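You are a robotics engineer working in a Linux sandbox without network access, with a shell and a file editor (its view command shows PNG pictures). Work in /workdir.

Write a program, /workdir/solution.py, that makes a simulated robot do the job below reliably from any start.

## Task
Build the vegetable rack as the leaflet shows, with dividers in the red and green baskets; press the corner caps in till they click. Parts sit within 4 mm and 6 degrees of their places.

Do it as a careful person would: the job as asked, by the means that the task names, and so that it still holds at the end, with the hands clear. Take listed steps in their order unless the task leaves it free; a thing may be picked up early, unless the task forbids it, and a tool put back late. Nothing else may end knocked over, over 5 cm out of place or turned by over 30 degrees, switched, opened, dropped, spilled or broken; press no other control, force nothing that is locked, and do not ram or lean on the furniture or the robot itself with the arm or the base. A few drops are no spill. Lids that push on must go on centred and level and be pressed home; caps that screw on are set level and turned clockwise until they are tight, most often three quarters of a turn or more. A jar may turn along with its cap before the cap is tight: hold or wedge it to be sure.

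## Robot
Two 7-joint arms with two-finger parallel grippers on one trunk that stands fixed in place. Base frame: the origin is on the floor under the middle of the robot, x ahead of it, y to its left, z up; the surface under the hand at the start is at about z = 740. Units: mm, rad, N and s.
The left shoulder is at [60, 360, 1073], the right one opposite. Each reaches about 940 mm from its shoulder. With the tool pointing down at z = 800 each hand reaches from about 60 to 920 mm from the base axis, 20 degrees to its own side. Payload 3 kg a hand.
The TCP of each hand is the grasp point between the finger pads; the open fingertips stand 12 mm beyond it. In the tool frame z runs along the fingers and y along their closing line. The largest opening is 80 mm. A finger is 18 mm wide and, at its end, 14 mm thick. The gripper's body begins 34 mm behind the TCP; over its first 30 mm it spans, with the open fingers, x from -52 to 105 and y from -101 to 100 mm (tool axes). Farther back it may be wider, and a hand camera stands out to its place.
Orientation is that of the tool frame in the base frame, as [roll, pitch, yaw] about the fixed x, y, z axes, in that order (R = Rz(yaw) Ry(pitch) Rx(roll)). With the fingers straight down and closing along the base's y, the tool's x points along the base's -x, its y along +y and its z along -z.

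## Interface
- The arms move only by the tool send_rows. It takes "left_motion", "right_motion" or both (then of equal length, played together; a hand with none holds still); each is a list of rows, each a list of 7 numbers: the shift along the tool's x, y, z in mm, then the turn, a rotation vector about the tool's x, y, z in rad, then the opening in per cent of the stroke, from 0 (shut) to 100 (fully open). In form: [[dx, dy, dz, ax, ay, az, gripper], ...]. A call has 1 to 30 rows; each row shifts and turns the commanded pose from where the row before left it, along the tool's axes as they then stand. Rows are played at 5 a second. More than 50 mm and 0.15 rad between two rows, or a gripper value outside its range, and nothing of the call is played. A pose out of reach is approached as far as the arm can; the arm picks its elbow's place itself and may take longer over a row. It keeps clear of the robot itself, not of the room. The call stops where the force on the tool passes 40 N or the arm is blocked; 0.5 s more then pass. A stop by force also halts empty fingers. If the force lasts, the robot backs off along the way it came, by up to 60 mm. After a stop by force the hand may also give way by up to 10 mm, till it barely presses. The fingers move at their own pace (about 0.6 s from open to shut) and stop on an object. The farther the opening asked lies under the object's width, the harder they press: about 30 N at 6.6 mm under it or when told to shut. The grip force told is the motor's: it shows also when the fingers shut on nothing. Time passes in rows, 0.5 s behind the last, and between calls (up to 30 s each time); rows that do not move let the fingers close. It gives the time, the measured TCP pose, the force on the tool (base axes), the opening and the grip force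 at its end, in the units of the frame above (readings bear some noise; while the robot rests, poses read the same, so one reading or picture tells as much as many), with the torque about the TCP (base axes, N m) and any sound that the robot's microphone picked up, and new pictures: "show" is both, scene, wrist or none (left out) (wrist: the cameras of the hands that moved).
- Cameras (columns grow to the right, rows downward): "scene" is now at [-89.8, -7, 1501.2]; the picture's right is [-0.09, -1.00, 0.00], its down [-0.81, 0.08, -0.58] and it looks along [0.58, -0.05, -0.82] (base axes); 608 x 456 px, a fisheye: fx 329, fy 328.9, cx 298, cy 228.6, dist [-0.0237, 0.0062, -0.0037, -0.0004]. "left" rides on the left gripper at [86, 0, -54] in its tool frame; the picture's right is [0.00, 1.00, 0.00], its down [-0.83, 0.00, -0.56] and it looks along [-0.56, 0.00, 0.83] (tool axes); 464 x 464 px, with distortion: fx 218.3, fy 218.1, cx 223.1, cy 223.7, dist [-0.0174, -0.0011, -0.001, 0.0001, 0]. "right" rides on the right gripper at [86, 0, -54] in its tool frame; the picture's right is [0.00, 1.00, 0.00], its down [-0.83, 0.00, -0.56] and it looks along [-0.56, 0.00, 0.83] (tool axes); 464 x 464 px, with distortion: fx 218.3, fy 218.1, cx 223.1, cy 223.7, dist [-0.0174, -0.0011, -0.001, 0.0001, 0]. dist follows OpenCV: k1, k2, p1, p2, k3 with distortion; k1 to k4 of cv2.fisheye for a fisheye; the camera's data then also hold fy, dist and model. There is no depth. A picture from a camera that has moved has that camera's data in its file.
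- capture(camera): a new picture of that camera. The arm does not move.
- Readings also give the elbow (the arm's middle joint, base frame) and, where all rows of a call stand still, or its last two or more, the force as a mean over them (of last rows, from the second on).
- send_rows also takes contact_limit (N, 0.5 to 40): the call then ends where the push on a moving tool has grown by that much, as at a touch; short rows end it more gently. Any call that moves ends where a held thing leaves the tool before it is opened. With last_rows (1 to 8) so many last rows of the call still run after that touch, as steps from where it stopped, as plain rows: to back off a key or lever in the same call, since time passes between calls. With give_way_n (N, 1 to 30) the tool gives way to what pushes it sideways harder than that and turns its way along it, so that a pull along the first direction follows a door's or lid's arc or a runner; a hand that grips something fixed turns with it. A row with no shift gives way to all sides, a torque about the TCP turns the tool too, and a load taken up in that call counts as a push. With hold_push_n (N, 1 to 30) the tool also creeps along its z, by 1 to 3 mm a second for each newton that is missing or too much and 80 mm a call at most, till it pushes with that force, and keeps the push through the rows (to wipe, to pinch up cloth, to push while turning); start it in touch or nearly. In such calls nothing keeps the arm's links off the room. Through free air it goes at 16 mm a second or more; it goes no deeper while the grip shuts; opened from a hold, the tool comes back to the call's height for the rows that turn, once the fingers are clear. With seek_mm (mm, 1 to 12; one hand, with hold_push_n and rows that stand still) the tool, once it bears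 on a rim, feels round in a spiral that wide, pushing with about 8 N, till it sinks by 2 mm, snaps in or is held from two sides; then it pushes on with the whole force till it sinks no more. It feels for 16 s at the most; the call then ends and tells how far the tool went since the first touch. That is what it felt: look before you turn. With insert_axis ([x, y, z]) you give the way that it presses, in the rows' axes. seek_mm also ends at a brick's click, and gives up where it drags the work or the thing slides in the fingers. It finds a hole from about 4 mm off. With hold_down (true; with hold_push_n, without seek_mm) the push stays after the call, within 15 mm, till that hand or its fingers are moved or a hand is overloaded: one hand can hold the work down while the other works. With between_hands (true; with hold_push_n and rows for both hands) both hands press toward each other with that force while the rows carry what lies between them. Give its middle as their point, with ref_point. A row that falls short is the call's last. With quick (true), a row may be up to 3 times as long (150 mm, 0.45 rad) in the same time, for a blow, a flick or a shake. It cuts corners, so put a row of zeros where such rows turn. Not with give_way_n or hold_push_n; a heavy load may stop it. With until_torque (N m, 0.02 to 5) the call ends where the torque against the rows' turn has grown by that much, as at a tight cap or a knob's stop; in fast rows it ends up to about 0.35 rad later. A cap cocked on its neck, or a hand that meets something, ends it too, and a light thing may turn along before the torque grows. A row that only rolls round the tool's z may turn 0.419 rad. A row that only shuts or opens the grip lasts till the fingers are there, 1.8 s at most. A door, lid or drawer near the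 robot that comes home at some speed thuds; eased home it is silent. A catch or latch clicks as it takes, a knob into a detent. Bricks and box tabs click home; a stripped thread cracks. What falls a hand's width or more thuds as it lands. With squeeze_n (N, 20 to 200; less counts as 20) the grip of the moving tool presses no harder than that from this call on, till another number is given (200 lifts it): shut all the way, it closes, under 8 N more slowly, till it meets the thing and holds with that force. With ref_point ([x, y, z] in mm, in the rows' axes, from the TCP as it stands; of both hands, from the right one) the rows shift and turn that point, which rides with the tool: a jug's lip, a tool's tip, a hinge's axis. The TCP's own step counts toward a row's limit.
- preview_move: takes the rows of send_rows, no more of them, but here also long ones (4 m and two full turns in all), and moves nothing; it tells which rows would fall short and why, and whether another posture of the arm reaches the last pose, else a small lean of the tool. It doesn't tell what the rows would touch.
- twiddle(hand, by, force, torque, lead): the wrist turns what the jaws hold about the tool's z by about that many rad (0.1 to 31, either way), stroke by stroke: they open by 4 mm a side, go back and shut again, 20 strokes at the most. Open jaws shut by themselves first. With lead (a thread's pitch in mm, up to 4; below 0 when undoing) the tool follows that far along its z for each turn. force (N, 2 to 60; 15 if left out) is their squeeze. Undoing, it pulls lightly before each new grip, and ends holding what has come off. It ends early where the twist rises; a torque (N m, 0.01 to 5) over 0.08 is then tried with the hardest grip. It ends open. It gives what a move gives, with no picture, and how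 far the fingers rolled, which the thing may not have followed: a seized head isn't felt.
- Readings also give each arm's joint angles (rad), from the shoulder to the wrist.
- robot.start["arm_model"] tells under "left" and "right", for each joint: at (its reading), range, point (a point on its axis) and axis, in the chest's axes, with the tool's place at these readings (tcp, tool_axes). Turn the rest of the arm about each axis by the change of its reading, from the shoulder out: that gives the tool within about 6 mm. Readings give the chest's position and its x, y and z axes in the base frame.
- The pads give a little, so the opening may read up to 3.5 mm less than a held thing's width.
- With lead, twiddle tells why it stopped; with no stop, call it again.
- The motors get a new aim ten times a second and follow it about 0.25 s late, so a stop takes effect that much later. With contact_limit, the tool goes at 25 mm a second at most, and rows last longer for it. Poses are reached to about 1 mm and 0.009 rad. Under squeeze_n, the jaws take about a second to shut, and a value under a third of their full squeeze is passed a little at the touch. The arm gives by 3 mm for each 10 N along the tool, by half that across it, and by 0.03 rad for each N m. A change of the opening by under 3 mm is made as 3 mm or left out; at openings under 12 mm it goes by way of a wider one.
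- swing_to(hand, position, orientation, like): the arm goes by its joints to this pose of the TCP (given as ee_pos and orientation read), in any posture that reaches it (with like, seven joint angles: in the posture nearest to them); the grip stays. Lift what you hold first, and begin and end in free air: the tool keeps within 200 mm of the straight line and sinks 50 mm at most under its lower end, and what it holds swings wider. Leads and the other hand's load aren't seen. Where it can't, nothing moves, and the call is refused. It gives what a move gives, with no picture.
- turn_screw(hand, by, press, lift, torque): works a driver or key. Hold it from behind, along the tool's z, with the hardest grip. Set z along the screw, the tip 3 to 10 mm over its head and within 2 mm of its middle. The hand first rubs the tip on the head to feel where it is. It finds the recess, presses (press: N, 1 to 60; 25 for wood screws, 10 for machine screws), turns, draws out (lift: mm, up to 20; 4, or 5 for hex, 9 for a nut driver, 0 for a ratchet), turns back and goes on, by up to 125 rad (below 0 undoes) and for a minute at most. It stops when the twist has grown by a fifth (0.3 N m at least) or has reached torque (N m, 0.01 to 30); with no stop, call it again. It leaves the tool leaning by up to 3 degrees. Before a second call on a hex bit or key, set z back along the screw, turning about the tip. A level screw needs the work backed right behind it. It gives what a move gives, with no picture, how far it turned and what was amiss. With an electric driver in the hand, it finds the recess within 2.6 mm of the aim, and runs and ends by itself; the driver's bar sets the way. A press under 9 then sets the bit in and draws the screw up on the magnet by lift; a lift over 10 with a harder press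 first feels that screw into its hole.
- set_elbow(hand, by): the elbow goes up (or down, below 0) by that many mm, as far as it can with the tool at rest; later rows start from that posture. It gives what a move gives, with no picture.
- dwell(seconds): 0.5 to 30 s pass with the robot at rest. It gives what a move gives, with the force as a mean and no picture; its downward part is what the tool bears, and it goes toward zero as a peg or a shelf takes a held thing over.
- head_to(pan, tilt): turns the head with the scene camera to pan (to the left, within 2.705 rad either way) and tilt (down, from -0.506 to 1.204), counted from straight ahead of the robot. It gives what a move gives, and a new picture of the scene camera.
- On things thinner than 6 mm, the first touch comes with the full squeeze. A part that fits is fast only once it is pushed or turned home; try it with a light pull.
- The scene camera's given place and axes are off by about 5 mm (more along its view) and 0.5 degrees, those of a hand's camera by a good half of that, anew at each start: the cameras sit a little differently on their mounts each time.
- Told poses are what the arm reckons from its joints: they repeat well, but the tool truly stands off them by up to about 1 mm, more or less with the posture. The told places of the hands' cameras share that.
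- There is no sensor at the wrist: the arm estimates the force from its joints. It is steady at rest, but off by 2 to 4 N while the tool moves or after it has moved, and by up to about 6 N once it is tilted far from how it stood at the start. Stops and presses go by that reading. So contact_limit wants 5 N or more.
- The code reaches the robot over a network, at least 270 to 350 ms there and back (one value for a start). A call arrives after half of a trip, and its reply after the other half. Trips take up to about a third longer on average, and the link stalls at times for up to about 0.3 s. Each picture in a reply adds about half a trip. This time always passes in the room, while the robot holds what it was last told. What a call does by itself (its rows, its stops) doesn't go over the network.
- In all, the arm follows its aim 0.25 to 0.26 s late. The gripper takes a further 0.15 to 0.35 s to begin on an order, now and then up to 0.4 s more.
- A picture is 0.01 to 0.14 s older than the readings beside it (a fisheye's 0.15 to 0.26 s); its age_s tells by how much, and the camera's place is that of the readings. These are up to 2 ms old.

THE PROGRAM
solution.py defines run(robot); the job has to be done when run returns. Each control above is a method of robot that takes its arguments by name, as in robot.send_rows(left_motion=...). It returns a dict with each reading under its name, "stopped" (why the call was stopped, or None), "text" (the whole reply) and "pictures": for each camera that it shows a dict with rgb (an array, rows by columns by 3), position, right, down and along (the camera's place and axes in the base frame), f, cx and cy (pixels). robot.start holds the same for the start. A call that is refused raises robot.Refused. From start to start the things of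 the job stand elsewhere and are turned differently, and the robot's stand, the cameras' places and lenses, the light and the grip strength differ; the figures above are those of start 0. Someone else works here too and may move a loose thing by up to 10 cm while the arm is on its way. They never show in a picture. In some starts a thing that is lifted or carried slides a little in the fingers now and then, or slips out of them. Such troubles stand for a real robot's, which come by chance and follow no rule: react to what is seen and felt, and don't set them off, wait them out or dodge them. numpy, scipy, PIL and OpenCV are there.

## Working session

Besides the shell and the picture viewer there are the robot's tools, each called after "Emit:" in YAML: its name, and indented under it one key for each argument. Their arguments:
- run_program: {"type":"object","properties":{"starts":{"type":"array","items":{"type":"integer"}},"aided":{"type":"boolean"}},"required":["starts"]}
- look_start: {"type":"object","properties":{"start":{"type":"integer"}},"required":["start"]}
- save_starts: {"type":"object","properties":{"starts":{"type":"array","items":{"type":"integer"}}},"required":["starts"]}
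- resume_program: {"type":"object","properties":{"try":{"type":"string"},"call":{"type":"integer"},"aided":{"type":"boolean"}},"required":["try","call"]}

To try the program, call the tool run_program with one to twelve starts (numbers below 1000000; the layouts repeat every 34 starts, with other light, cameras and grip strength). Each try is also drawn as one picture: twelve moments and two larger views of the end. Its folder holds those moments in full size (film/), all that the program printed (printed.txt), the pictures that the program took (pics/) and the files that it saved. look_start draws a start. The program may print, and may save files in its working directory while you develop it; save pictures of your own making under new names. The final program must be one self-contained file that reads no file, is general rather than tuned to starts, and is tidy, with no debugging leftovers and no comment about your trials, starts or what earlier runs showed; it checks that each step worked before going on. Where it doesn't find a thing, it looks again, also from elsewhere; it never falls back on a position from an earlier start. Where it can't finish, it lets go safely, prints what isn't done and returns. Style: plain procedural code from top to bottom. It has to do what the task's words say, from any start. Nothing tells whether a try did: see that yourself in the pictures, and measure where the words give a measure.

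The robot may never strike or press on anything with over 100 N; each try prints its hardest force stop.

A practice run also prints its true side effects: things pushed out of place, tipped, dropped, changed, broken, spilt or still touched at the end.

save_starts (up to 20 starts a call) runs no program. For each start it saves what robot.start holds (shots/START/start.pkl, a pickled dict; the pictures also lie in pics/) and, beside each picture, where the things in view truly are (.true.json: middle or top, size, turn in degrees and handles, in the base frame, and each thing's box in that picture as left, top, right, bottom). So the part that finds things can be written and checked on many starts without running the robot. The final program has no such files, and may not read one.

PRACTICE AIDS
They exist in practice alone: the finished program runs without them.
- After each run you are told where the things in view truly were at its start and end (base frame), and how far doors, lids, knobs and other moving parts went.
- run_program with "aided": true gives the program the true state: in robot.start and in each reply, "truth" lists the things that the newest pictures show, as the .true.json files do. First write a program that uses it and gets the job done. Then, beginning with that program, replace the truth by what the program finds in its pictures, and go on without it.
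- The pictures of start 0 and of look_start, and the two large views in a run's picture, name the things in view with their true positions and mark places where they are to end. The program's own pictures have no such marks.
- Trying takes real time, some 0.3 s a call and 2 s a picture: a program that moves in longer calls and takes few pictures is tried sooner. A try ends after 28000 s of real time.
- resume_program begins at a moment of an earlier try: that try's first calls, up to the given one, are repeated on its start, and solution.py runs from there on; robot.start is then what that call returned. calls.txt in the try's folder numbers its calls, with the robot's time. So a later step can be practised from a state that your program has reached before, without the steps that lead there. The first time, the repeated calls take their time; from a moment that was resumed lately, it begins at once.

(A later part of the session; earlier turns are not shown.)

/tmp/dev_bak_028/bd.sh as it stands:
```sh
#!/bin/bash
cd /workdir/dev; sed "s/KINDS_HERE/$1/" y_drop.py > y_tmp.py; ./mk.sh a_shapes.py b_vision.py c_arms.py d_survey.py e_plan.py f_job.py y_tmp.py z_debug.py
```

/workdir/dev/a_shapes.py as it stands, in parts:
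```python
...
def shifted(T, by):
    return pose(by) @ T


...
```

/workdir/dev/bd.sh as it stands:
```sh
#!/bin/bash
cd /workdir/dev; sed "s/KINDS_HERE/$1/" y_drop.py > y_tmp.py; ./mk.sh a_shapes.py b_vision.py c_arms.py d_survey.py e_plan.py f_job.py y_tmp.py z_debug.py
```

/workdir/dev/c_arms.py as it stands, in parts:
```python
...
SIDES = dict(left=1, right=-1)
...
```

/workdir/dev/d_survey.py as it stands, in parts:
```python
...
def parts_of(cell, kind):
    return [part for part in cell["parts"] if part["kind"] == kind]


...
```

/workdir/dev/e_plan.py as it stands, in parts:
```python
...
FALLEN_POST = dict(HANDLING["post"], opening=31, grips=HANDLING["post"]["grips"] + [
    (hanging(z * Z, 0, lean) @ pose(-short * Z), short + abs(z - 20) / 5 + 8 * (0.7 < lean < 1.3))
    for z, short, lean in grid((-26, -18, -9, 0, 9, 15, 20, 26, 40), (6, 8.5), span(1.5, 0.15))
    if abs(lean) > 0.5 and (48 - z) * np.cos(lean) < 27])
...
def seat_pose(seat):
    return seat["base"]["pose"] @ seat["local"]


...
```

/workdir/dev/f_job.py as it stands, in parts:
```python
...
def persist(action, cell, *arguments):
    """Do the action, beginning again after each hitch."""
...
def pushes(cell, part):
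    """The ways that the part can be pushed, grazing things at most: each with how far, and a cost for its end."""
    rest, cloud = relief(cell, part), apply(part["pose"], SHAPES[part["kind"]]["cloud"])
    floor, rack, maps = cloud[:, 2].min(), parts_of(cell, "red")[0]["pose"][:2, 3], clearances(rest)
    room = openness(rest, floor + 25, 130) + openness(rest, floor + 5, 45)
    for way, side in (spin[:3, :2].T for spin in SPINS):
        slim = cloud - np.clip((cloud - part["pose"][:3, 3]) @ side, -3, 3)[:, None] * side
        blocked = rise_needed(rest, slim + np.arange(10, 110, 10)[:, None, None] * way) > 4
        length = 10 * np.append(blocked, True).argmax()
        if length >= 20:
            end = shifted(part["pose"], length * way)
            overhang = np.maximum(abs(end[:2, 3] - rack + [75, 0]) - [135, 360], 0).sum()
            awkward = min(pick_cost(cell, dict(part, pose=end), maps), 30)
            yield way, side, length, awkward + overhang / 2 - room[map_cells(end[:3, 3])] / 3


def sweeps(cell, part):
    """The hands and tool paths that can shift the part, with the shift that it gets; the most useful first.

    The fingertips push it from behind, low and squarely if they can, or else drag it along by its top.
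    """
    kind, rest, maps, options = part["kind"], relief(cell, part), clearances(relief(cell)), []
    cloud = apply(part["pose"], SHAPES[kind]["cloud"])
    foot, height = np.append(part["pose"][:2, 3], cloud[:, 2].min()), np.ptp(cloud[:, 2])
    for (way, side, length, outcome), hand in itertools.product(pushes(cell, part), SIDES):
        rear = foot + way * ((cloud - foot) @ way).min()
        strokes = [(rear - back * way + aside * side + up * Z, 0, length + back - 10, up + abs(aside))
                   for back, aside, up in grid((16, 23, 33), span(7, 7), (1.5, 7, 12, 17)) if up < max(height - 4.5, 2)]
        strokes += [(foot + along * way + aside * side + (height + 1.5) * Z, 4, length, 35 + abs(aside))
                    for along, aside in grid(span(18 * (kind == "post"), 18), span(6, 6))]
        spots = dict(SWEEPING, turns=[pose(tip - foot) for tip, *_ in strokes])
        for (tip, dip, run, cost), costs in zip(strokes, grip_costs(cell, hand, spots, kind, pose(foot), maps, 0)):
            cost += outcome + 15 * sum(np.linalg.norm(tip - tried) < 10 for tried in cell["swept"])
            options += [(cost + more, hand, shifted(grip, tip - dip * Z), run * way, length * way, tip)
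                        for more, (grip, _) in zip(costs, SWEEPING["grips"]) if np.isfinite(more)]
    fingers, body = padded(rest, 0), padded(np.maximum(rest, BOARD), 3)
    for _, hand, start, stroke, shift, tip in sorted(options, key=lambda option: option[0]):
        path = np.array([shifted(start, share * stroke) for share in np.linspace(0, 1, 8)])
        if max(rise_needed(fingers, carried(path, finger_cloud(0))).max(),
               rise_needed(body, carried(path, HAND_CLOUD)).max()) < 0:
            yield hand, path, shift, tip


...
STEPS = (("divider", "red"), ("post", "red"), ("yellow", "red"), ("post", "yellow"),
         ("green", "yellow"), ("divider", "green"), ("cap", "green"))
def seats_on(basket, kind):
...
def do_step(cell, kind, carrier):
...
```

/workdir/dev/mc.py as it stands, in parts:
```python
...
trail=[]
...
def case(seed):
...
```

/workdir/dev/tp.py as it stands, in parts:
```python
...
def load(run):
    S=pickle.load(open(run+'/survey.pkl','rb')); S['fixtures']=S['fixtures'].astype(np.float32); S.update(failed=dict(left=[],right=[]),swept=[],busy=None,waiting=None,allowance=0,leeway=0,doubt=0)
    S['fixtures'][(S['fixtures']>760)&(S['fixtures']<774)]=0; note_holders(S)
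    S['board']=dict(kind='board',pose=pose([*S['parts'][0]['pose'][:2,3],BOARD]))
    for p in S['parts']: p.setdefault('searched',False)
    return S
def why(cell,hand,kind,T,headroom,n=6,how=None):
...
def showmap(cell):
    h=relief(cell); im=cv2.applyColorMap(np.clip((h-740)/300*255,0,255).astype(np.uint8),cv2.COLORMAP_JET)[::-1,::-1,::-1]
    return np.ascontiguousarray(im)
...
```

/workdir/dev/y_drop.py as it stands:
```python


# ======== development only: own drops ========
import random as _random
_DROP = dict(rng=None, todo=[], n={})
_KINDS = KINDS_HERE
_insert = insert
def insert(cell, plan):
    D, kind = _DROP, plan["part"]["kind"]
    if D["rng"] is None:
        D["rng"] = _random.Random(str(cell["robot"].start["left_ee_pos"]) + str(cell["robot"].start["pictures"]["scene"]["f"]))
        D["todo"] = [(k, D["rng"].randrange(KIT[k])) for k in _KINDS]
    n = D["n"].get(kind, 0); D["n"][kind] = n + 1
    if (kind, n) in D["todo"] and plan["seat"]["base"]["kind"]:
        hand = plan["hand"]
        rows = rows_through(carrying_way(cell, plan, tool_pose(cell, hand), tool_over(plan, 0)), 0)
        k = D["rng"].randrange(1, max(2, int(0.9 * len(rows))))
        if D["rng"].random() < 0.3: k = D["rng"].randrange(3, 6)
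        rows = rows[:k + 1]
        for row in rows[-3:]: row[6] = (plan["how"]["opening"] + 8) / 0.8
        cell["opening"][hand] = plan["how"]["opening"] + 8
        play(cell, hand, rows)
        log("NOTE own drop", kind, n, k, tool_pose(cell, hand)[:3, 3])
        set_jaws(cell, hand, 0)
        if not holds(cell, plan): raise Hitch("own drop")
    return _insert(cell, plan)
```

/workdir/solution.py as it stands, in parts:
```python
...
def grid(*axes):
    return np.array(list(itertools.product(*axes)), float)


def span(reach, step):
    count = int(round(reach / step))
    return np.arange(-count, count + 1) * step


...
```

View /workdir/v/a.png

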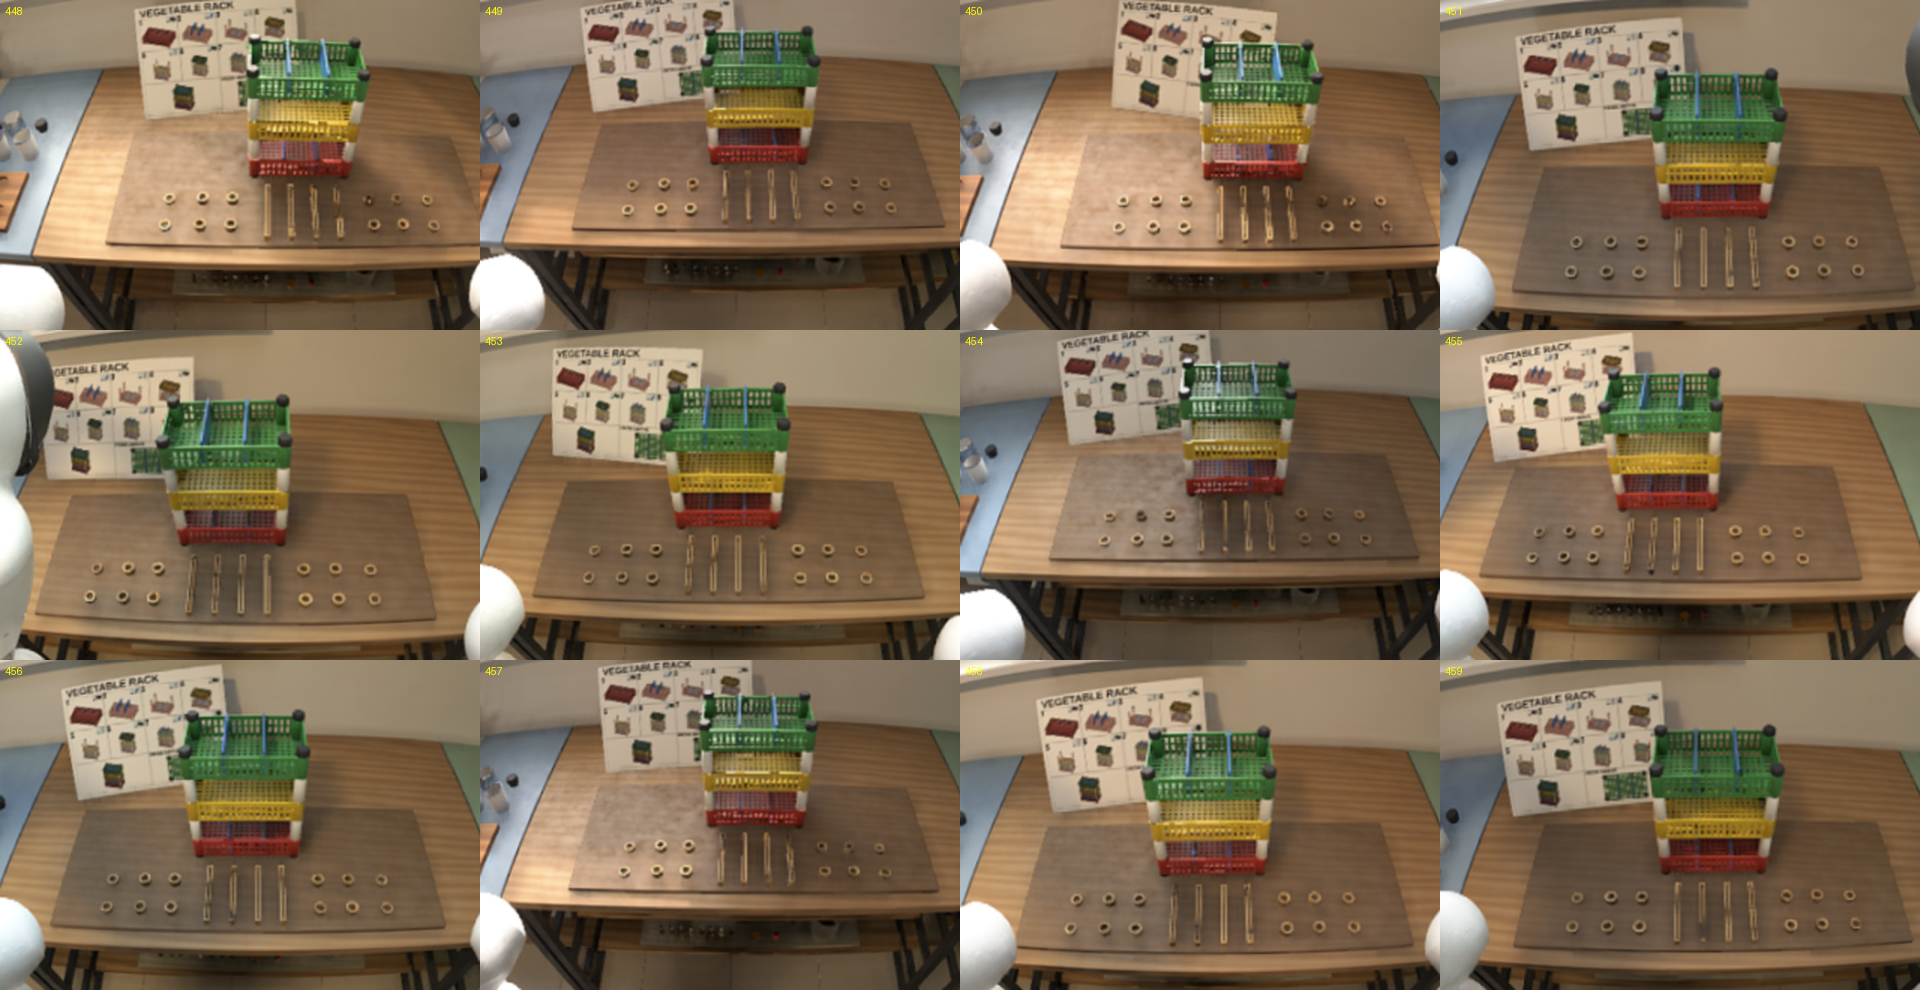

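```bash
cd /workdir/dev && cat > y_tmp.py <<'E'


def run(robot):
    S, seats = _pickle.load(open(f"/workdir/dev/s443.pkl", "rb"))
    cell = S; cell.update(robot=robot, reading=robot.start, clicks=0, swept=[], opening=dict.fromkeys(SIDES, 80))
    for step in STEPS[1:4]:
        do_step(cell, *step)
    for hand in SIDES: persist(park, cell, hand)
    print("done")
E
./mk.sh a_shapes.py b_vision.py c_arms.py d_survey.py e_plan.py f_job.py y_tmp.py z_debug.py
cat > t91.py <<'E'
import sys
from mc import *
import tp
seed=int(sys.argv[2])
run,cell,part,seats,step,n=case(seed); rack=parts_of(cell,'red')[0]['pose'][:3,3]
print(rack,part['pose'][:3,3]-rack,part['pose'][:3,2])
for p in cell['parts']:
    if not p['fitted']: print(p['kind'],(p['pose'][:3,3]-rack).round())
print([(w[:2].round(1),int(l),round(float(c))) for w,s,l,c in pushes(cell,part)])
for hand,path,shift,tip in itertools.islice(sweeps(cell,part),3): print(hand,shift,tip-rack,path[0][:3,2])
for h in SIDES: why(cell,h,'post',part['pose'],55,3,how=FALLEN_POST)
Image.fromarray(cv2.resize(showmap(cell)[180:480,150:650],None,fx=2.5,fy=2.5,interpolation=0)).save('/workdir/v/a.png')
E
TRAP=1 python3 t91.py post 36
```

```text
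built
[620.41  69.17 809.99] [-145.6   -43.61  -46.99] [1. 0. 0.]
yellow [ -0. 276.  -8.]
green [  78. -294.   -8.]
divider [-170.  -25.  -30.]
divider [-170.  -75.  -30.]
post [-146.  -44.  -47.]
post [-205.  150.  -10.]
post [-136.  216.  -10.]
post [-135. -215.  -10.]
post [-205. -215.  -10.]
post [-205.  216.  -10.]
post [-205. -150.  -10.]
cap [-265.  -94.  -59.]
cap [-170. -388.  -46.]
cap [-172.  356.  -46.]
cap [-265.  306.  -58.]
[(array([1., 0.]), 20, 21), (array([-1.,  0.]), 100, 8), (array([-1. , -0.3]), 60, 22), (array([-0.9, -0.5]), 20, 19), (array([ 0.9, -0.5]), 30, 22), (array([ 1. , -0.3]), 20, 17)]
left [20.  0.  0.] [-209.6   -43.61  -40.99] [ 0. -0. -1.]
left [20.  0.  0.] [-216.6   -43.61  -40.99] [ 0. -0. -1.]
left [20.  0.  0.] [-226.6   -43.61  -40.99] [ 0. -0. -1.]
```

View /workdir/v/a.png

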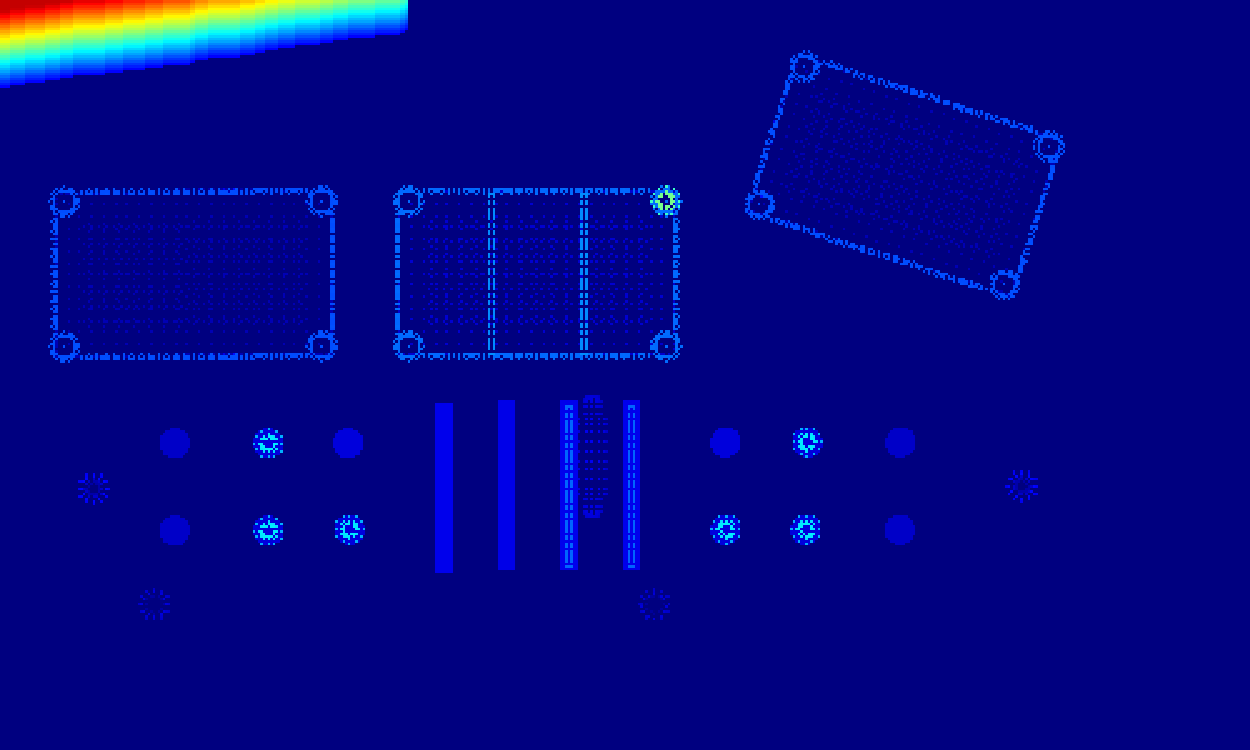

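Emit:
resume_program:
  try: "052_start443"
  call: 107

```text
start 443: the program ran to its end; ended at 713 s after 171 calls; force stops 0; side effects: none; picture: runs/059_start443/film.png
truly, at the start (base frame, mm): yellow rack basket middle [620.0, 295.0, 777.0], turned -90.0 degrees; green rack basket middle [691.0, -297.0, 777.0], turned -145.0 degrees; rack post middle [485.0, 170.0, 800.0], turned -90.0 degrees; rack post middle [485.0, 235.0, 800.0], turned -90.0 degrees; rack post middle [415.0, 170.0, 800.0], turned -90.0 degrees; rack post middle [415.0, 235.0, 800.0], turned -90.0 degrees; rack post middle [485.0, -130.0, 800.0], turned -90.0 degrees; rack post middle [485.0, -195.0, 800.0], turned -90.0 degrees; rack post middle [415.0, -130.0, 800.0], turned -90.0 degrees; rack post middle [415.0, -195.0, 800.0], turned -90.0 degrees; basket divider middle [450.0, 95.0, 780.0], turned -90.0 degrees; basket divider middle [450.0, 45.0, 780.0], turned -90.0 degrees; basket divider middle [450.0, -5.0, 780.0], turned -90.0 degrees; basket divider middle [450.0, -55.0, 780.0], turned -90.0 degrees; corner cap middle [352.0, 235.0, 753.0], turned 114.0 degrees; corner cap middle [485.0, 374.0, 765.0], turned 70.0 degrees
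truly, at the end (base frame, mm): yellow rack basket middle [620.0, 19.0, 895.0], turned -90.0 degrees; green rack basket middle [691.0, -297.0, 777.0], turned -145.0 degrees; rack post middle [563.0, 123.0, 840.0], turned 49.0 degrees; rack post middle [678.0, -83.0, 840.0], turned -106.0 degrees; rack post middle [562.0, -83.0, 840.0], turned -106.0 degrees; rack post middle [679.0, 122.0, 840.0], turned -91.0 degrees; rack post middle [562.0, -83.0, 950.0], turned -90.0 degrees; rack post middle [678.0, -83.0, 950.0], turned -91.0 degrees; rack post middle [563.0, 122.0, 950.0], turned -90.0 degrees; rack post middle [678.0, 122.0, 950.0], turned -104.0 degrees; basket divider middle [450.0, -5.0, 780.0], turned -90.0 degrees; basket divider middle [620.0, 56.0, 792.0], turned -90.0 degrees; basket divider middle [620.0, -17.0, 792.0], turned -90.0 degrees; basket divider middle [450.0, -55.0, 780.0], turned -90.0 degrees; corner cap middle [352.0, 235.0, 753.0], turned 114.0 degrees; corner cap middle [485.0, 374.0, 765.0], turned 70.0 degrees
Trying again, as the post needs a new grip.
Trying again, as the post needs a new grip.
Trying again, as the post needs a new grip.
done
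```

```bash
cd /workdir/runs; d=$(ls -d *_start443 | tail -1); echo $d; grep -E "NOTE (post|sweep|found|False|axis)|^[0-9]+ [lr] [0-9]+ (12) |HITCH|HOME|PLAN" $d/log.txt | grep -v " inf " | sed 's/ q \[[^]]*\]//; s/\] \[[^]]*\] F/] F/' | cut -c1-110
```

```text
059_start443
NOTE sweep left [  0. 100.   0.] [537.97  -0.97 768.99] [ 0.16 -0.   -0.99]
5 l 30 12 t 322.3 [537.1, 44.9, 783.0] F [-1.5, -2.8, -0.8] w 0.0
6 l 30 12 t 329.2 [536.9, 93.2, 783.0] F [0.0, -2.0, 0.2] w 0.0
7 l 19 12 t 333.8 [537.0, 123.4, 782.9] F [-0.7, -3.2, 0.8] w 0.0
NOTE found post 0.84 [537.09 166.56 763.11] -0.0 
PLAN post left -7.2 [486.04 233.87 799.8 ] [677.95 -84.46 840.  ] [-0.5  -0.   -0.   -0.43 -0.   -0.  ] [ 0.  
HOME post 0.92 [-0.12 -0.24  0.29] [0. 0. 0.] 
PLAN post left -3.3 [415.56 168.96 799.88] [562.47 -83.64 840.  ] [-0.29 -0.   -0.   -0.33 -0.   -0.  ] [ 0.  
HOME post 0.92 [0.32 0.2  0.25] [ 0. -0. -0.] 
NOTE sweep left [  5.18 -19.32   0.  ] [518.83 234.72 753.6 ] [ 0.16 -0.   -0.99]
52 l 22 12 t 448.4 [525.7, 203.7, 766.7] F [-1.0, -0.7, -0.7] w 0.0
NOTE found post 0.89 [541.87 159.3  762.84] -0.0 
PLAN divider left -8.0 [449.84  93.85 779.8 ] [450.38  -6.3  779.99] [ 0.59 -0.   -0.    0.75  0.   -0.  ] [0.
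PLAN post left 79.6 [541.87 159.3  762.84] [563.07 122.08 840.  ] [-1.25 -0.07 -0.02 -2.43  0.98 -1.14] [-8.48
HOME post 0.87 [0.42 0.17 0.79] [ 0.  0. -0.] 
PLAN post left 5.2 [415.75 234.3  799.9 ] [678.81 122.22 840.  ] [-0.45 -0.   -0.   -0.42 -0.   -0.  ] [ 0.  0
HOME post 0.71 [-0.44 -0.46 -0.23] [0. 0. 0.] 
PLAN yellow left 3.3 [621.36 293.73 801.71] [620.35  19.24 920.  ] [-1.47 -0.   -0.   -1.08 -0.   -0.  ] [ -0.
HOME yellow 0.93 [ 0.4   0.11 -0.07] [-0.  0. -0.] 
PLAN post right 5.3 [ 485.36 -131.8   800.09] [561.51 -83.28 950.  ] [-0.29 -0.    0.   -0.27 -0.    0.  ] [ 0
HOME post 0.87 [ 1.3   1.67 -0.67] [ 0.  0. -0.] 
PLAN post right 5.1 [ 485.31 -196.51  800.18] [678.37 -85.5  950.  ] [-0.42  0.    0.   -0.36 -0.    0.  ] [ 0
HOME post 0.85 [-0.39  0.36  0.04] [-0. -0. -0.] 
PLAN post right 6.1 [ 415.51 -131.52  800.07] [563.34 121.33 950.  ] [-0.48 -0.    0.   -0.28 -0.    0.  ] [ 0
HOME post 0.9 [ 0.34 -0.18  0.24] [-0. -0. -0.] 
PLAN post right 7.0 [ 415.49 -196.55  800.14] [679.36 120.79 950.  ] [-0.62  0.09 -0.12 -0.12  0.02 -0.15] [ 0
HOME post 0.72 [-0.08  0.03 -0.21] [-0. -0. -0.] 
```

```bash
cd /workdir/dev && cp old/final058.py ../solution.py && python3 - <<'E'
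def sub(f,a,b):
    s=open(f).read(); assert s.count(a)==1,(f,a,s.count(a)); open(f,'w').write(s.replace(a,b))
sub('f_job.py','''        strokes += [(foot + along * way + aside * side + (height + 1.5) * Z, 4, length, 35 + abs(aside))
                    for along, aside in grid(span(18 * (kind == "post"), 18), span(6, 6))]
''','''        strokes += [(foot + along * spine + aside * side + (height + 1.5) * Z, 4, length, 35 + abs(aside))
                    for along, aside in grid(span(28 * (kind != "cap"), 28), span(6, 6))]
''')
sub('f_job.py','''np.ptp(cloud[:, 2])
    for (way,''','''np.ptp(cloud[:, 2])
    spine = part["pose"][:3, 2 * (kind == "post")] * [1, 1, 0]
    for (way,''')
E
(TRAP=1 timeout 560 python3 mc.py post 36 43 44 48 49 53 $(seq 58 100) > /tmp/mcp3.txt 2>&1 &) ; TRAP=1 timeout 560 python3 mc.py divider $(seq 1 60) > /tmp/mcd3.txt 2>&1; sleep 2; wc -l /tmp/mcp3.txt /tmp/mcd3.txt; grep -E "sweep|FAIL|skip|Error" /tmp/mcp3.txt; echo; grep -E "sweep|FAIL|skip|Error" /tmp/mcd3.txt
```

```text
   2 /tmp/mcp3.txt
  60 /tmp/mcd3.txt
  62 total
36 FAIL L13 step 3 1 [-146.  -44.] 0 opseat7 sweep20@17 opseat7 opseat5 | opseat6 opseat5 opseat7 81s
43 ok L17 step 3 1 [-119. -132.] 144 opseat9 sweep20@12 sweep20@12 sweep20@2 sweep40@24 sweep30@2 sweep20@7 sweep40@24 sweep60@12 pseat35 107s

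1 FAIL L16 step 5 1 [-69. -13.] -0 2s
2 ok L28 step 0 0 [  34. -216.] -39 sweep90@2 sweep30@2 pass24 6s
3 skipped L27 step 0 0 [-189.  -74.] 9 odseat4 odseat27 0s
4 ok L24 step 5 1 [ 74. 186.] -84 sweep30@2 sweep100@6 pass5 5s
5 ok L22 step 5 0 [  7. 164.] -66 sweep100@6 pass1 3s
6 ok L15 step 5 1 [ -59. -153.] -90 sweep100@6 pass0 2s
7 FAIL L32 step 5 1 [-1. 49.] 48 1s
8 skipped L24 step 0 0 [-127.  -52.] -87 odseat4 odseat27 1s
9 FAIL L14 step 5 1 [-170.   33.] -21 1s
11 skipped L4 step 0 1 [ -59. -172.] 87 odseat6 2s
12 skipped L20 step 0 1 [-118.  -17.] 3 odseat27 0s
13 ok L30 step 5 1 [  18. -174.] -60 sweep100@6 pass0 2s
15 ok L31 step 5 1 [-89. 223.] -15 sweep100@2 pass0 3s
16 ok L18 step 5 1 [  71. -211.] 54 sweep100@2 pass1 6s
17 ok L25 step 5 0 [-62. 194.] 72 sweep100@2 pass0 4s
18 skipped L30 step 0 0 [-18.  -2.] -51 odseat5 odseat28 1s
19 FAIL L20 step 0 0 [ 74. 142.] 81 sweep40@2 sweep30@6 sweep70@6 sweep40@2 sweep40@2 sweep20@2 sweep30@6 sweep40@2 sweep40@2 sweep20@2 sweep40@2 sweep50@2 sweep50@6 sweep40@6 sweep40@2 sweep50@2 sweep50@2 sweep50@2 sweep50@2 sweep50@2 sweep50@6 sweep40@6 sweep40@2 sweep20@6 46s
20 skipped L30 step 0 0 [ -39. -107.] -75 odseat27 odseat6 1s
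22 skipped L26 step 0 1 [-70.   9.] -72 odseat5 0s
23 FAIL L1 step 5 0 [ 12. -53.] -24 odseat4 1s
24 skipped L13 step 0 1 [-53. -72.] 3 odseat27 0s
25 skipped L17 step 0 1 [-128. -109.] 24 odseat6 0s
26 skipped L29 step 0 1 [25. 65.] -66 odseat27 0s
27 FAIL L0 step 5 0 [-103.   76.] 30 odseat5 2s
28 FAIL L22 step 5 0 [-25. -12.] -57 odseat5 2s
29 skipped L31 step 0 1 [  9. 239.] 81 sweep60@6 sweep30@2 sweep20@2 odseat6 10s
31 ok L18 step 5 0 [-71. 176.] 57 sweep40@2 sweep20@2 sweep50@6 pass2 6s
32 skipped L29 step 0 1 [ -15. -154.] -90 odseat5 1s
33 skipped L29 step 0 0 [-123.  -10.] -9 odseat4 odseat26 1s
34 skipped L2 step 0 0 [-113.  -79.] 66 odseat5 odseat6 1s
35 skipped L3 step 0 1 [ -86. -156.] 27 odseat9 1s
36 skipped L13 step 0 0 [-57. -68.] 66 odseat5 odseat27 0s
37 FAIL L5 step 5 1 [-60. -17.] -0 1s
38 skipped L8 step 0 0 [ 15. -23.] -3 odseat4 odseat27 1s
39 FAIL L33 step 5 0 [-168.   85.] 60 odseat5 2s
40 FAIL L19 step 5 0 [-102.   28.] -87 odseat5 1s
41 ok L22 step 5 1 [-54. 160.] 75 sweep100@6 pass0 2s
42 FAIL L3 step 5 1 [ 74. 186.] 66 sweep20@2 sweep30@2 5s
43 FAIL L17 step 5 0 [-38. -22.] 6 odseat6 2s
44 skipped L22 step 0 1 [ -60. -180.] -90 odseat6 3s
46 FAIL L17 step 5 0 [-53.  39.] 15 odseat5 2s
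47 ok L3 step 5 1 [ -21. -148.] 87 sweep100@6 pass0 1s
48 skipped L4 step 0 0 [ -43. -174.] 78 sweep20@2 odseat5 odseat27 7s
49 skipped L1 step 0 1 [-109.  -72.] 24 odseat27 0s
50 ok L26 step 5 1 [-36. 153.] -72 sweep100@6 pass0 2s
53 skipped L25 step 0 1 [ -55. -113.] -75 odseat5 1s
54 skipped L10 step 0 0 [ -35. -163.] -69 sweep30@2 sweep20@6 sweep20@2 sweep30@6 sweep30@2 sweep30@6 sweep30@2 sweep20@6 sweep20@2 sweep20@6 odseat5 odseat33 39s
55 FAIL L32 step 5 1 [-45.  69.] -63 1s
57 FAIL L2 step 5 1 [ 47. 144.] -90 24s
58 skipped L17 step 0 1 [-89. -55.] 30 odseat28 0s
60 skipped L5 step 0 0 [ -93. -201.] -0 sweep20@2 odseat5 odseat6 9s
```

```bash
cd /workdir/dev; pkill -f mc.py; cat slips.py | head -30; cd ../runs; for d in $(grep -l "left the tool" */printed.txt | xargs -n1 dirname); do if [ -f $d/log.txt ]; then awk -v d=$d '/^PLAN/ && !/ inf /{k=$2} /HITCH.*left the tool/{s=1; printf "%s %s ", d, k} /NOTE found/ && s{print $3,$4,$5,$6,$7,$8,$9; s=0} END{if(s)print "-"}' $d/log.txt; fi; done | awk '{c[$2]++; if($2!="post"&&$2!="cap")print} END{for(k in c)print k,c[k]}'
```

```text
import glob,re
for f in sorted(glob.glob('/workdir/runs/0*/log.txt')):
    L=open(f).read().split('\n'); kind=''; ev=[]; n=0; own=False
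    for l in L:
        w=l.split()
        if w[:1]==['PRE'] and len(w)>1: kind=w[1]; own=False
        if 'own drop' in l: own=True
        if w[:1]==['HOME']: n+=1
        try:
            if 'left the tool' in l and w[0].isdigit():
                ev.append("OUT %s row %s/%s z=%s"%(kind,re.search(r'row (\d+)',l).group(1),w[2],l.split('[')[1].split(']')[0].split(',')[2]))
            if w[:1]==['HELD'] and not own:
                v=[float(x) for x in l.split('[')[1].split(']')[0].split()]
                if abs(v[2])>5: ev.append(f"{w[1]} {v[2]:.0f}")
        except Exception: pass
    if n: print(f.split('/')[-2],n,*ev,sep=' | ')
017_start111 yellow yellow 0.78 [551.79 228.19 801.66] 1.0 |
025_start158 yellow yellow 0.72 [528.99 280.08 802.2 ] 1.0
043_start379 divider divider 0.79 [527.48 108.72 814.5 ] -0.91
044_start386 yellow yellow 0.74 [636.42 202.64 802.51] 1.0 |
049_start415 yellow yellow 0.84 [686.26 231.84 802.04] 1.0 |
divider 1
cap 12
yellow 4
post 39
```

```bash
cd /workdir/dev; TRAP=1 timeout 60 python3 t91.py post 44 | tail -12 | cut -c1-400
```

```text
post [-205. -150.  -10.]
post [-206.  215.  -10.]
post [-159.  120.  -47.]
post [-136.  215.  -10.]
cap [-246. -367.  -46.]
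cap [-168.  255.  -46.]
cap [-265.  -32.  -58.]
cap [-261. -151.  -58.]
[(array([1., 0.]), 60, 7), (array([1. , 0.3]), 30, 10), (array([-1. ,  0.3]), 30, 8), (array([-1.,  0.]), 100, -6), (array([-1. , -0.3]), 100, 8), (array([-0.9, -0.5]), 40, 17), (array([-0.7, -0.7]), 30, 17), (array([-0.5, -0.9]), 20, 15), (array([-0.3, -1. ]), 20, 16), (array([-0., -1.]), 20, 17), (array([ 0.3, -1. ]), 20, 16), (array([ 0.5, -0.9]), 20, 15), (array([ 0.7, -0.7]), 30, 17), (array(
right [28.98  7.76  0.  ] [-226.93  102.18  -56.5 ] [-0.   -0.16 -0.99]
right [28.98  7.76  0.  ] [-236.59   99.59  -56.5 ] [-0.   -0.16 -0.99]
right [28.98  7.76  0.  ] [-236.59   99.59  -51.  ] [-0.   -0.16 -0.99]
```

```bash
cd /workdir/dev; cat > t92.py <<'E'
import sys
from mc import *
import tp,mc
_s=tp.sweeps
def sweep(cell,parts,seats):
    t=time.time(); rack=parts_of(cell,'red')[0]['pose'][:3,3]
    for hand,path,shift,tip in itertools.islice(_s(cell,parts[0]),1):
        print('  at',(parts[0]['pose'][:2,3]-rack[:2]).round(),'sweep',hand,shift.round(),(tip-rack).round(),'lee',cell['leeway'],'%.0fs'%(time.time()-t),flush=True); parts[0]['pose']=shifted(parts[0]['pose'],shift); cell['swept'].append(tip); return True
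    print('  none lee',cell['leeway'],'%.0fs'%(time.time()-t),flush=True); return False
tp.sweep=sweep
run,cell,part,seats,step,n=case(int(sys.argv[2]))
while not part['fitted']:
    persist(fit_one,cell,kind,seats,False); seats=[s for s in seats if not s['filled']]; print(trail,flush=True); trail.clear()
    if not seats and not part['fitted'] and step==1:
        y=parts_of(cell,'yellow')[0]; y.update(pose=seat_pose(seats_on(cell['parts'][0],'yellow')[0]),fitted=True); seats=seats_on(y,'post'); step=3
    cell['leeway']=0
E
(TRAP=1 timeout 150 python3 t92.py post 44 > /tmp/a44.txt 2>&1 &); TRAP=1 timeout 150 python3 t92.py post 36 2>&1 | tail -30 | cut -c1-150; sleep 60; echo; cat /tmp/a44.txt | cut -c1-150 | head -40
```

```text
['opseat7']
  at [-146.  -44.] sweep left [20.  0.  0.] [-210.  -44.  -41.] lee 0 2s
  none lee 0 1s
['opseat7']
  none lee 0 1s
['opseat5']
  none lee 0 1s
['opseat6']
  none lee 0 1s
['opseat5']
  none lee 0 1s
['opseat7']
  none lee 0 1s
  none lee 0 1s
  none lee 3 1s
  none lee 3 1s
  none lee 6 1s
  none lee 6 1s
  none lee 9 1s
  none lee 9 1s
Traceback (most recent call last):
  File "/workdir/dev/t92.py", line 13, in <module>
    persist(fit_one,cell,kind,seats,False); seats=[s for s in seats if not s['filled']]; print(trail,flush=True); trail.clear()
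    ~~~~~~~^^^^^^^^^^^^^^^^^^^^^^^^^^^^^^^
  File "<string>", line 208, in persist
  File "<string>", line 463, in fit_one
tp.Failure: no grip gets a post to its place

['opseat7']
['opseat8']
  at [-159.  120.] sweep right [29.  8.  0.] [-227.  102.  -56.] lee 0 14s
  at [-130.  128.] sweep left [ 14. -14.   0.] [-180.  178.  -41.] lee 0 14s
  at [-116.  114.] sweep left [-14. -14.   0.] [-66. 164. -56.] lee 0 8s
  at [-130.  100.] sweep left [-97.  26.   0.] [-158.  100.  -34.] lee 0 4s
['pseat23']
```

```bash
cd /workdir/dev; sed -i 's/awkward = min(pick_cost(cell, dict(part, pose=end), maps), 30)/awkward = min(pick_cost(cell, dict(part, pose=end), maps), 45)/; s/4, length, 35 + abs(aside))/4, length, 32 + abs(aside))/' f_job.py; export OMP_NUM_THREADS=1 OPENBLAS_NUM_THREADS=1; (TRAP=1 timeout 570 python3 mc.py post 36 22 43 7 $(seq 58 140) > /tmp/mcp4.txt 2>&1 &) ; TRAP=1 timeout 570 python3 mc.py post $(seq 141 240) > /tmp/mcp5.txt 2>&1; sleep 2; wc -l /tmp/mcp4.txt /tmp/mcp5.txt; grep -hE "sweep|FAIL|skip|Error" /tmp/mcp4.txt /tmp/mcp5.txt | cut -c1-220
```

```text
  38 /tmp/mcp4.txt
  47 /tmp/mcp5.txt
  85 total
36 ok L13 step 1 1 [-146.  -44.] 0 opseat7 sweep100@24 pseat22 11s
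22 ok L26 step 3 2 [-84. 153.] 24 opseat6 sweep20@17 sweep60@17 sweep100@24 opseat6 | sweep30@2 sweep20@2 sweep100@24 pseat25 72s
43 ok L17 step 3 1 [-119. -132.] 144 opseat9 sweep20@12 sweep20@12 sweep20@2 sweep40@24 sweep30@2 sweep20@7 sweep40@24 sweep60@12 pseat35 121s
7 ok L32 step 3 2 [-149.    7.] 0 sweep30@2 opseat6 sweep100@24 pseat26 40s
65 ok L5 step 1 2 [ -28. -135.] 162 sweep90@24 pseat28 11s
69 ok L1 step 3 2 [-125.  174.] 150 sweep30@2 pseat26 13s
74 ok L6 step 3 1 [-22. 180.] 0 sweep100@2 pseat23 29s
75 ok L22 step 1 0 [  40. -127.] 0 sweep20@2 pseat23 10s
76 ok L19 step 3 1 [-142.  -97.] 174 opseat7 sweep100@24 pseat23 18s
77 ok L2 step 3 2 [-58. 126.] 0 sweep100@24 pseat23 17s
79 ok L3 step 3 3 [-108. -167.] 42 sweep50@24 pseat31 12s
82 ok L24 step 3 2 [ -99. -122.] 132 sweep100@24 pseat34 13s
83 ok L25 step 1 2 [-195.  -93.] 0 opseat7 sweep30@24 pseat29 14s
84 ok L22 step 3 0 [-141.  -99.] 168 opseat9 sweep60@24 pseat27 19s
88 ok L17 step 3 3 [ -49. -202.] 150 sweep20@12 sweep20@2 opseat9 | pseat37 32s
91 ok L24 step 3 1 [-86. 119.] 18 opseat6 opseat6 sweep20@24 opseat5 | sweep100@24 pseat24 31s
142 ok L0 step 1 2 [ -11. -216.] 0 sweep90@7 pseat31 9s
152 ok L23 step 1 1 [-124.  -95.] 6 opseat7 opseat6 sweep100@24 pseat27 12s
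159 ok L29 step 3 1 [ -78. -132.] 96 sweep60@24 pseat54 13s
160 ok L2 step 3 1 [-183.   94.] 0 opseat7 sweep40@24 pseat26 18s
164 ok L19 step 1 0 [-123.  101.] 162 opseat7 opseat7 sweep100@24 pseat27 13s
165 ok L19 step 3 3 [-156. -125.] 48 opseat7 | opseat7 sweep20@17 sweep70@24 pseat34 22s
169 ok L30 step 3 2 [-75. 126.] 36 opseat6 sweep50@17 opseat5 | sweep100@17 pseat30 24s
172 ok L11 step 1 2 [ 49. 128.] 174 sweep50@12 sweep20@24 sweep20@24 sweep100@24 pseat62 22s
175 FAIL L25 step 3 0 [-82.  71.] 90 opseat7 opseat7 opseat7 76s
176 ok L7 step 3 2 [-50. 127.] 0 sweep100@24 pseat23 17s
178 ok L19 step 3 0 [-111. -144.] 84 opseat7 opseat7 sweep20@17 sweep30@24 pseat54 30s
181 ok L23 step 3 3 [-84. 113.] 36 sweep100@24 pseat22 13s
182 ok L26 step 1 0 [-125. -100.] 168 opseat8 opseat7 sweep90@24 pseat31 14s
183 ok L32 step 3 3 [  17. -166.] 0 sweep20@17 sweep70@24 odstand7 pseat27 53s
184 ok L12 step 1 1 [-84. -86.] 96 sweep100@17 pseat46 9s
185 ok L9 step 3 3 [-171. -224.] 54 opseat7 | opseat9 sweep20@7 pseat38 17s
186 FAIL L0 step 3 0 [-79. -35.] -90 opseat6 opseat8 opseat6 65s
187 ok L19 step 3 2 [-124. -251.] 144 opseat7 opseat6 | sweep30@24 pseat28 13s
```

```bash
cd /workdir/dev; pkill -f mc.py; ./bd.sh '["post","post","cap"]'
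```

```text
built
```

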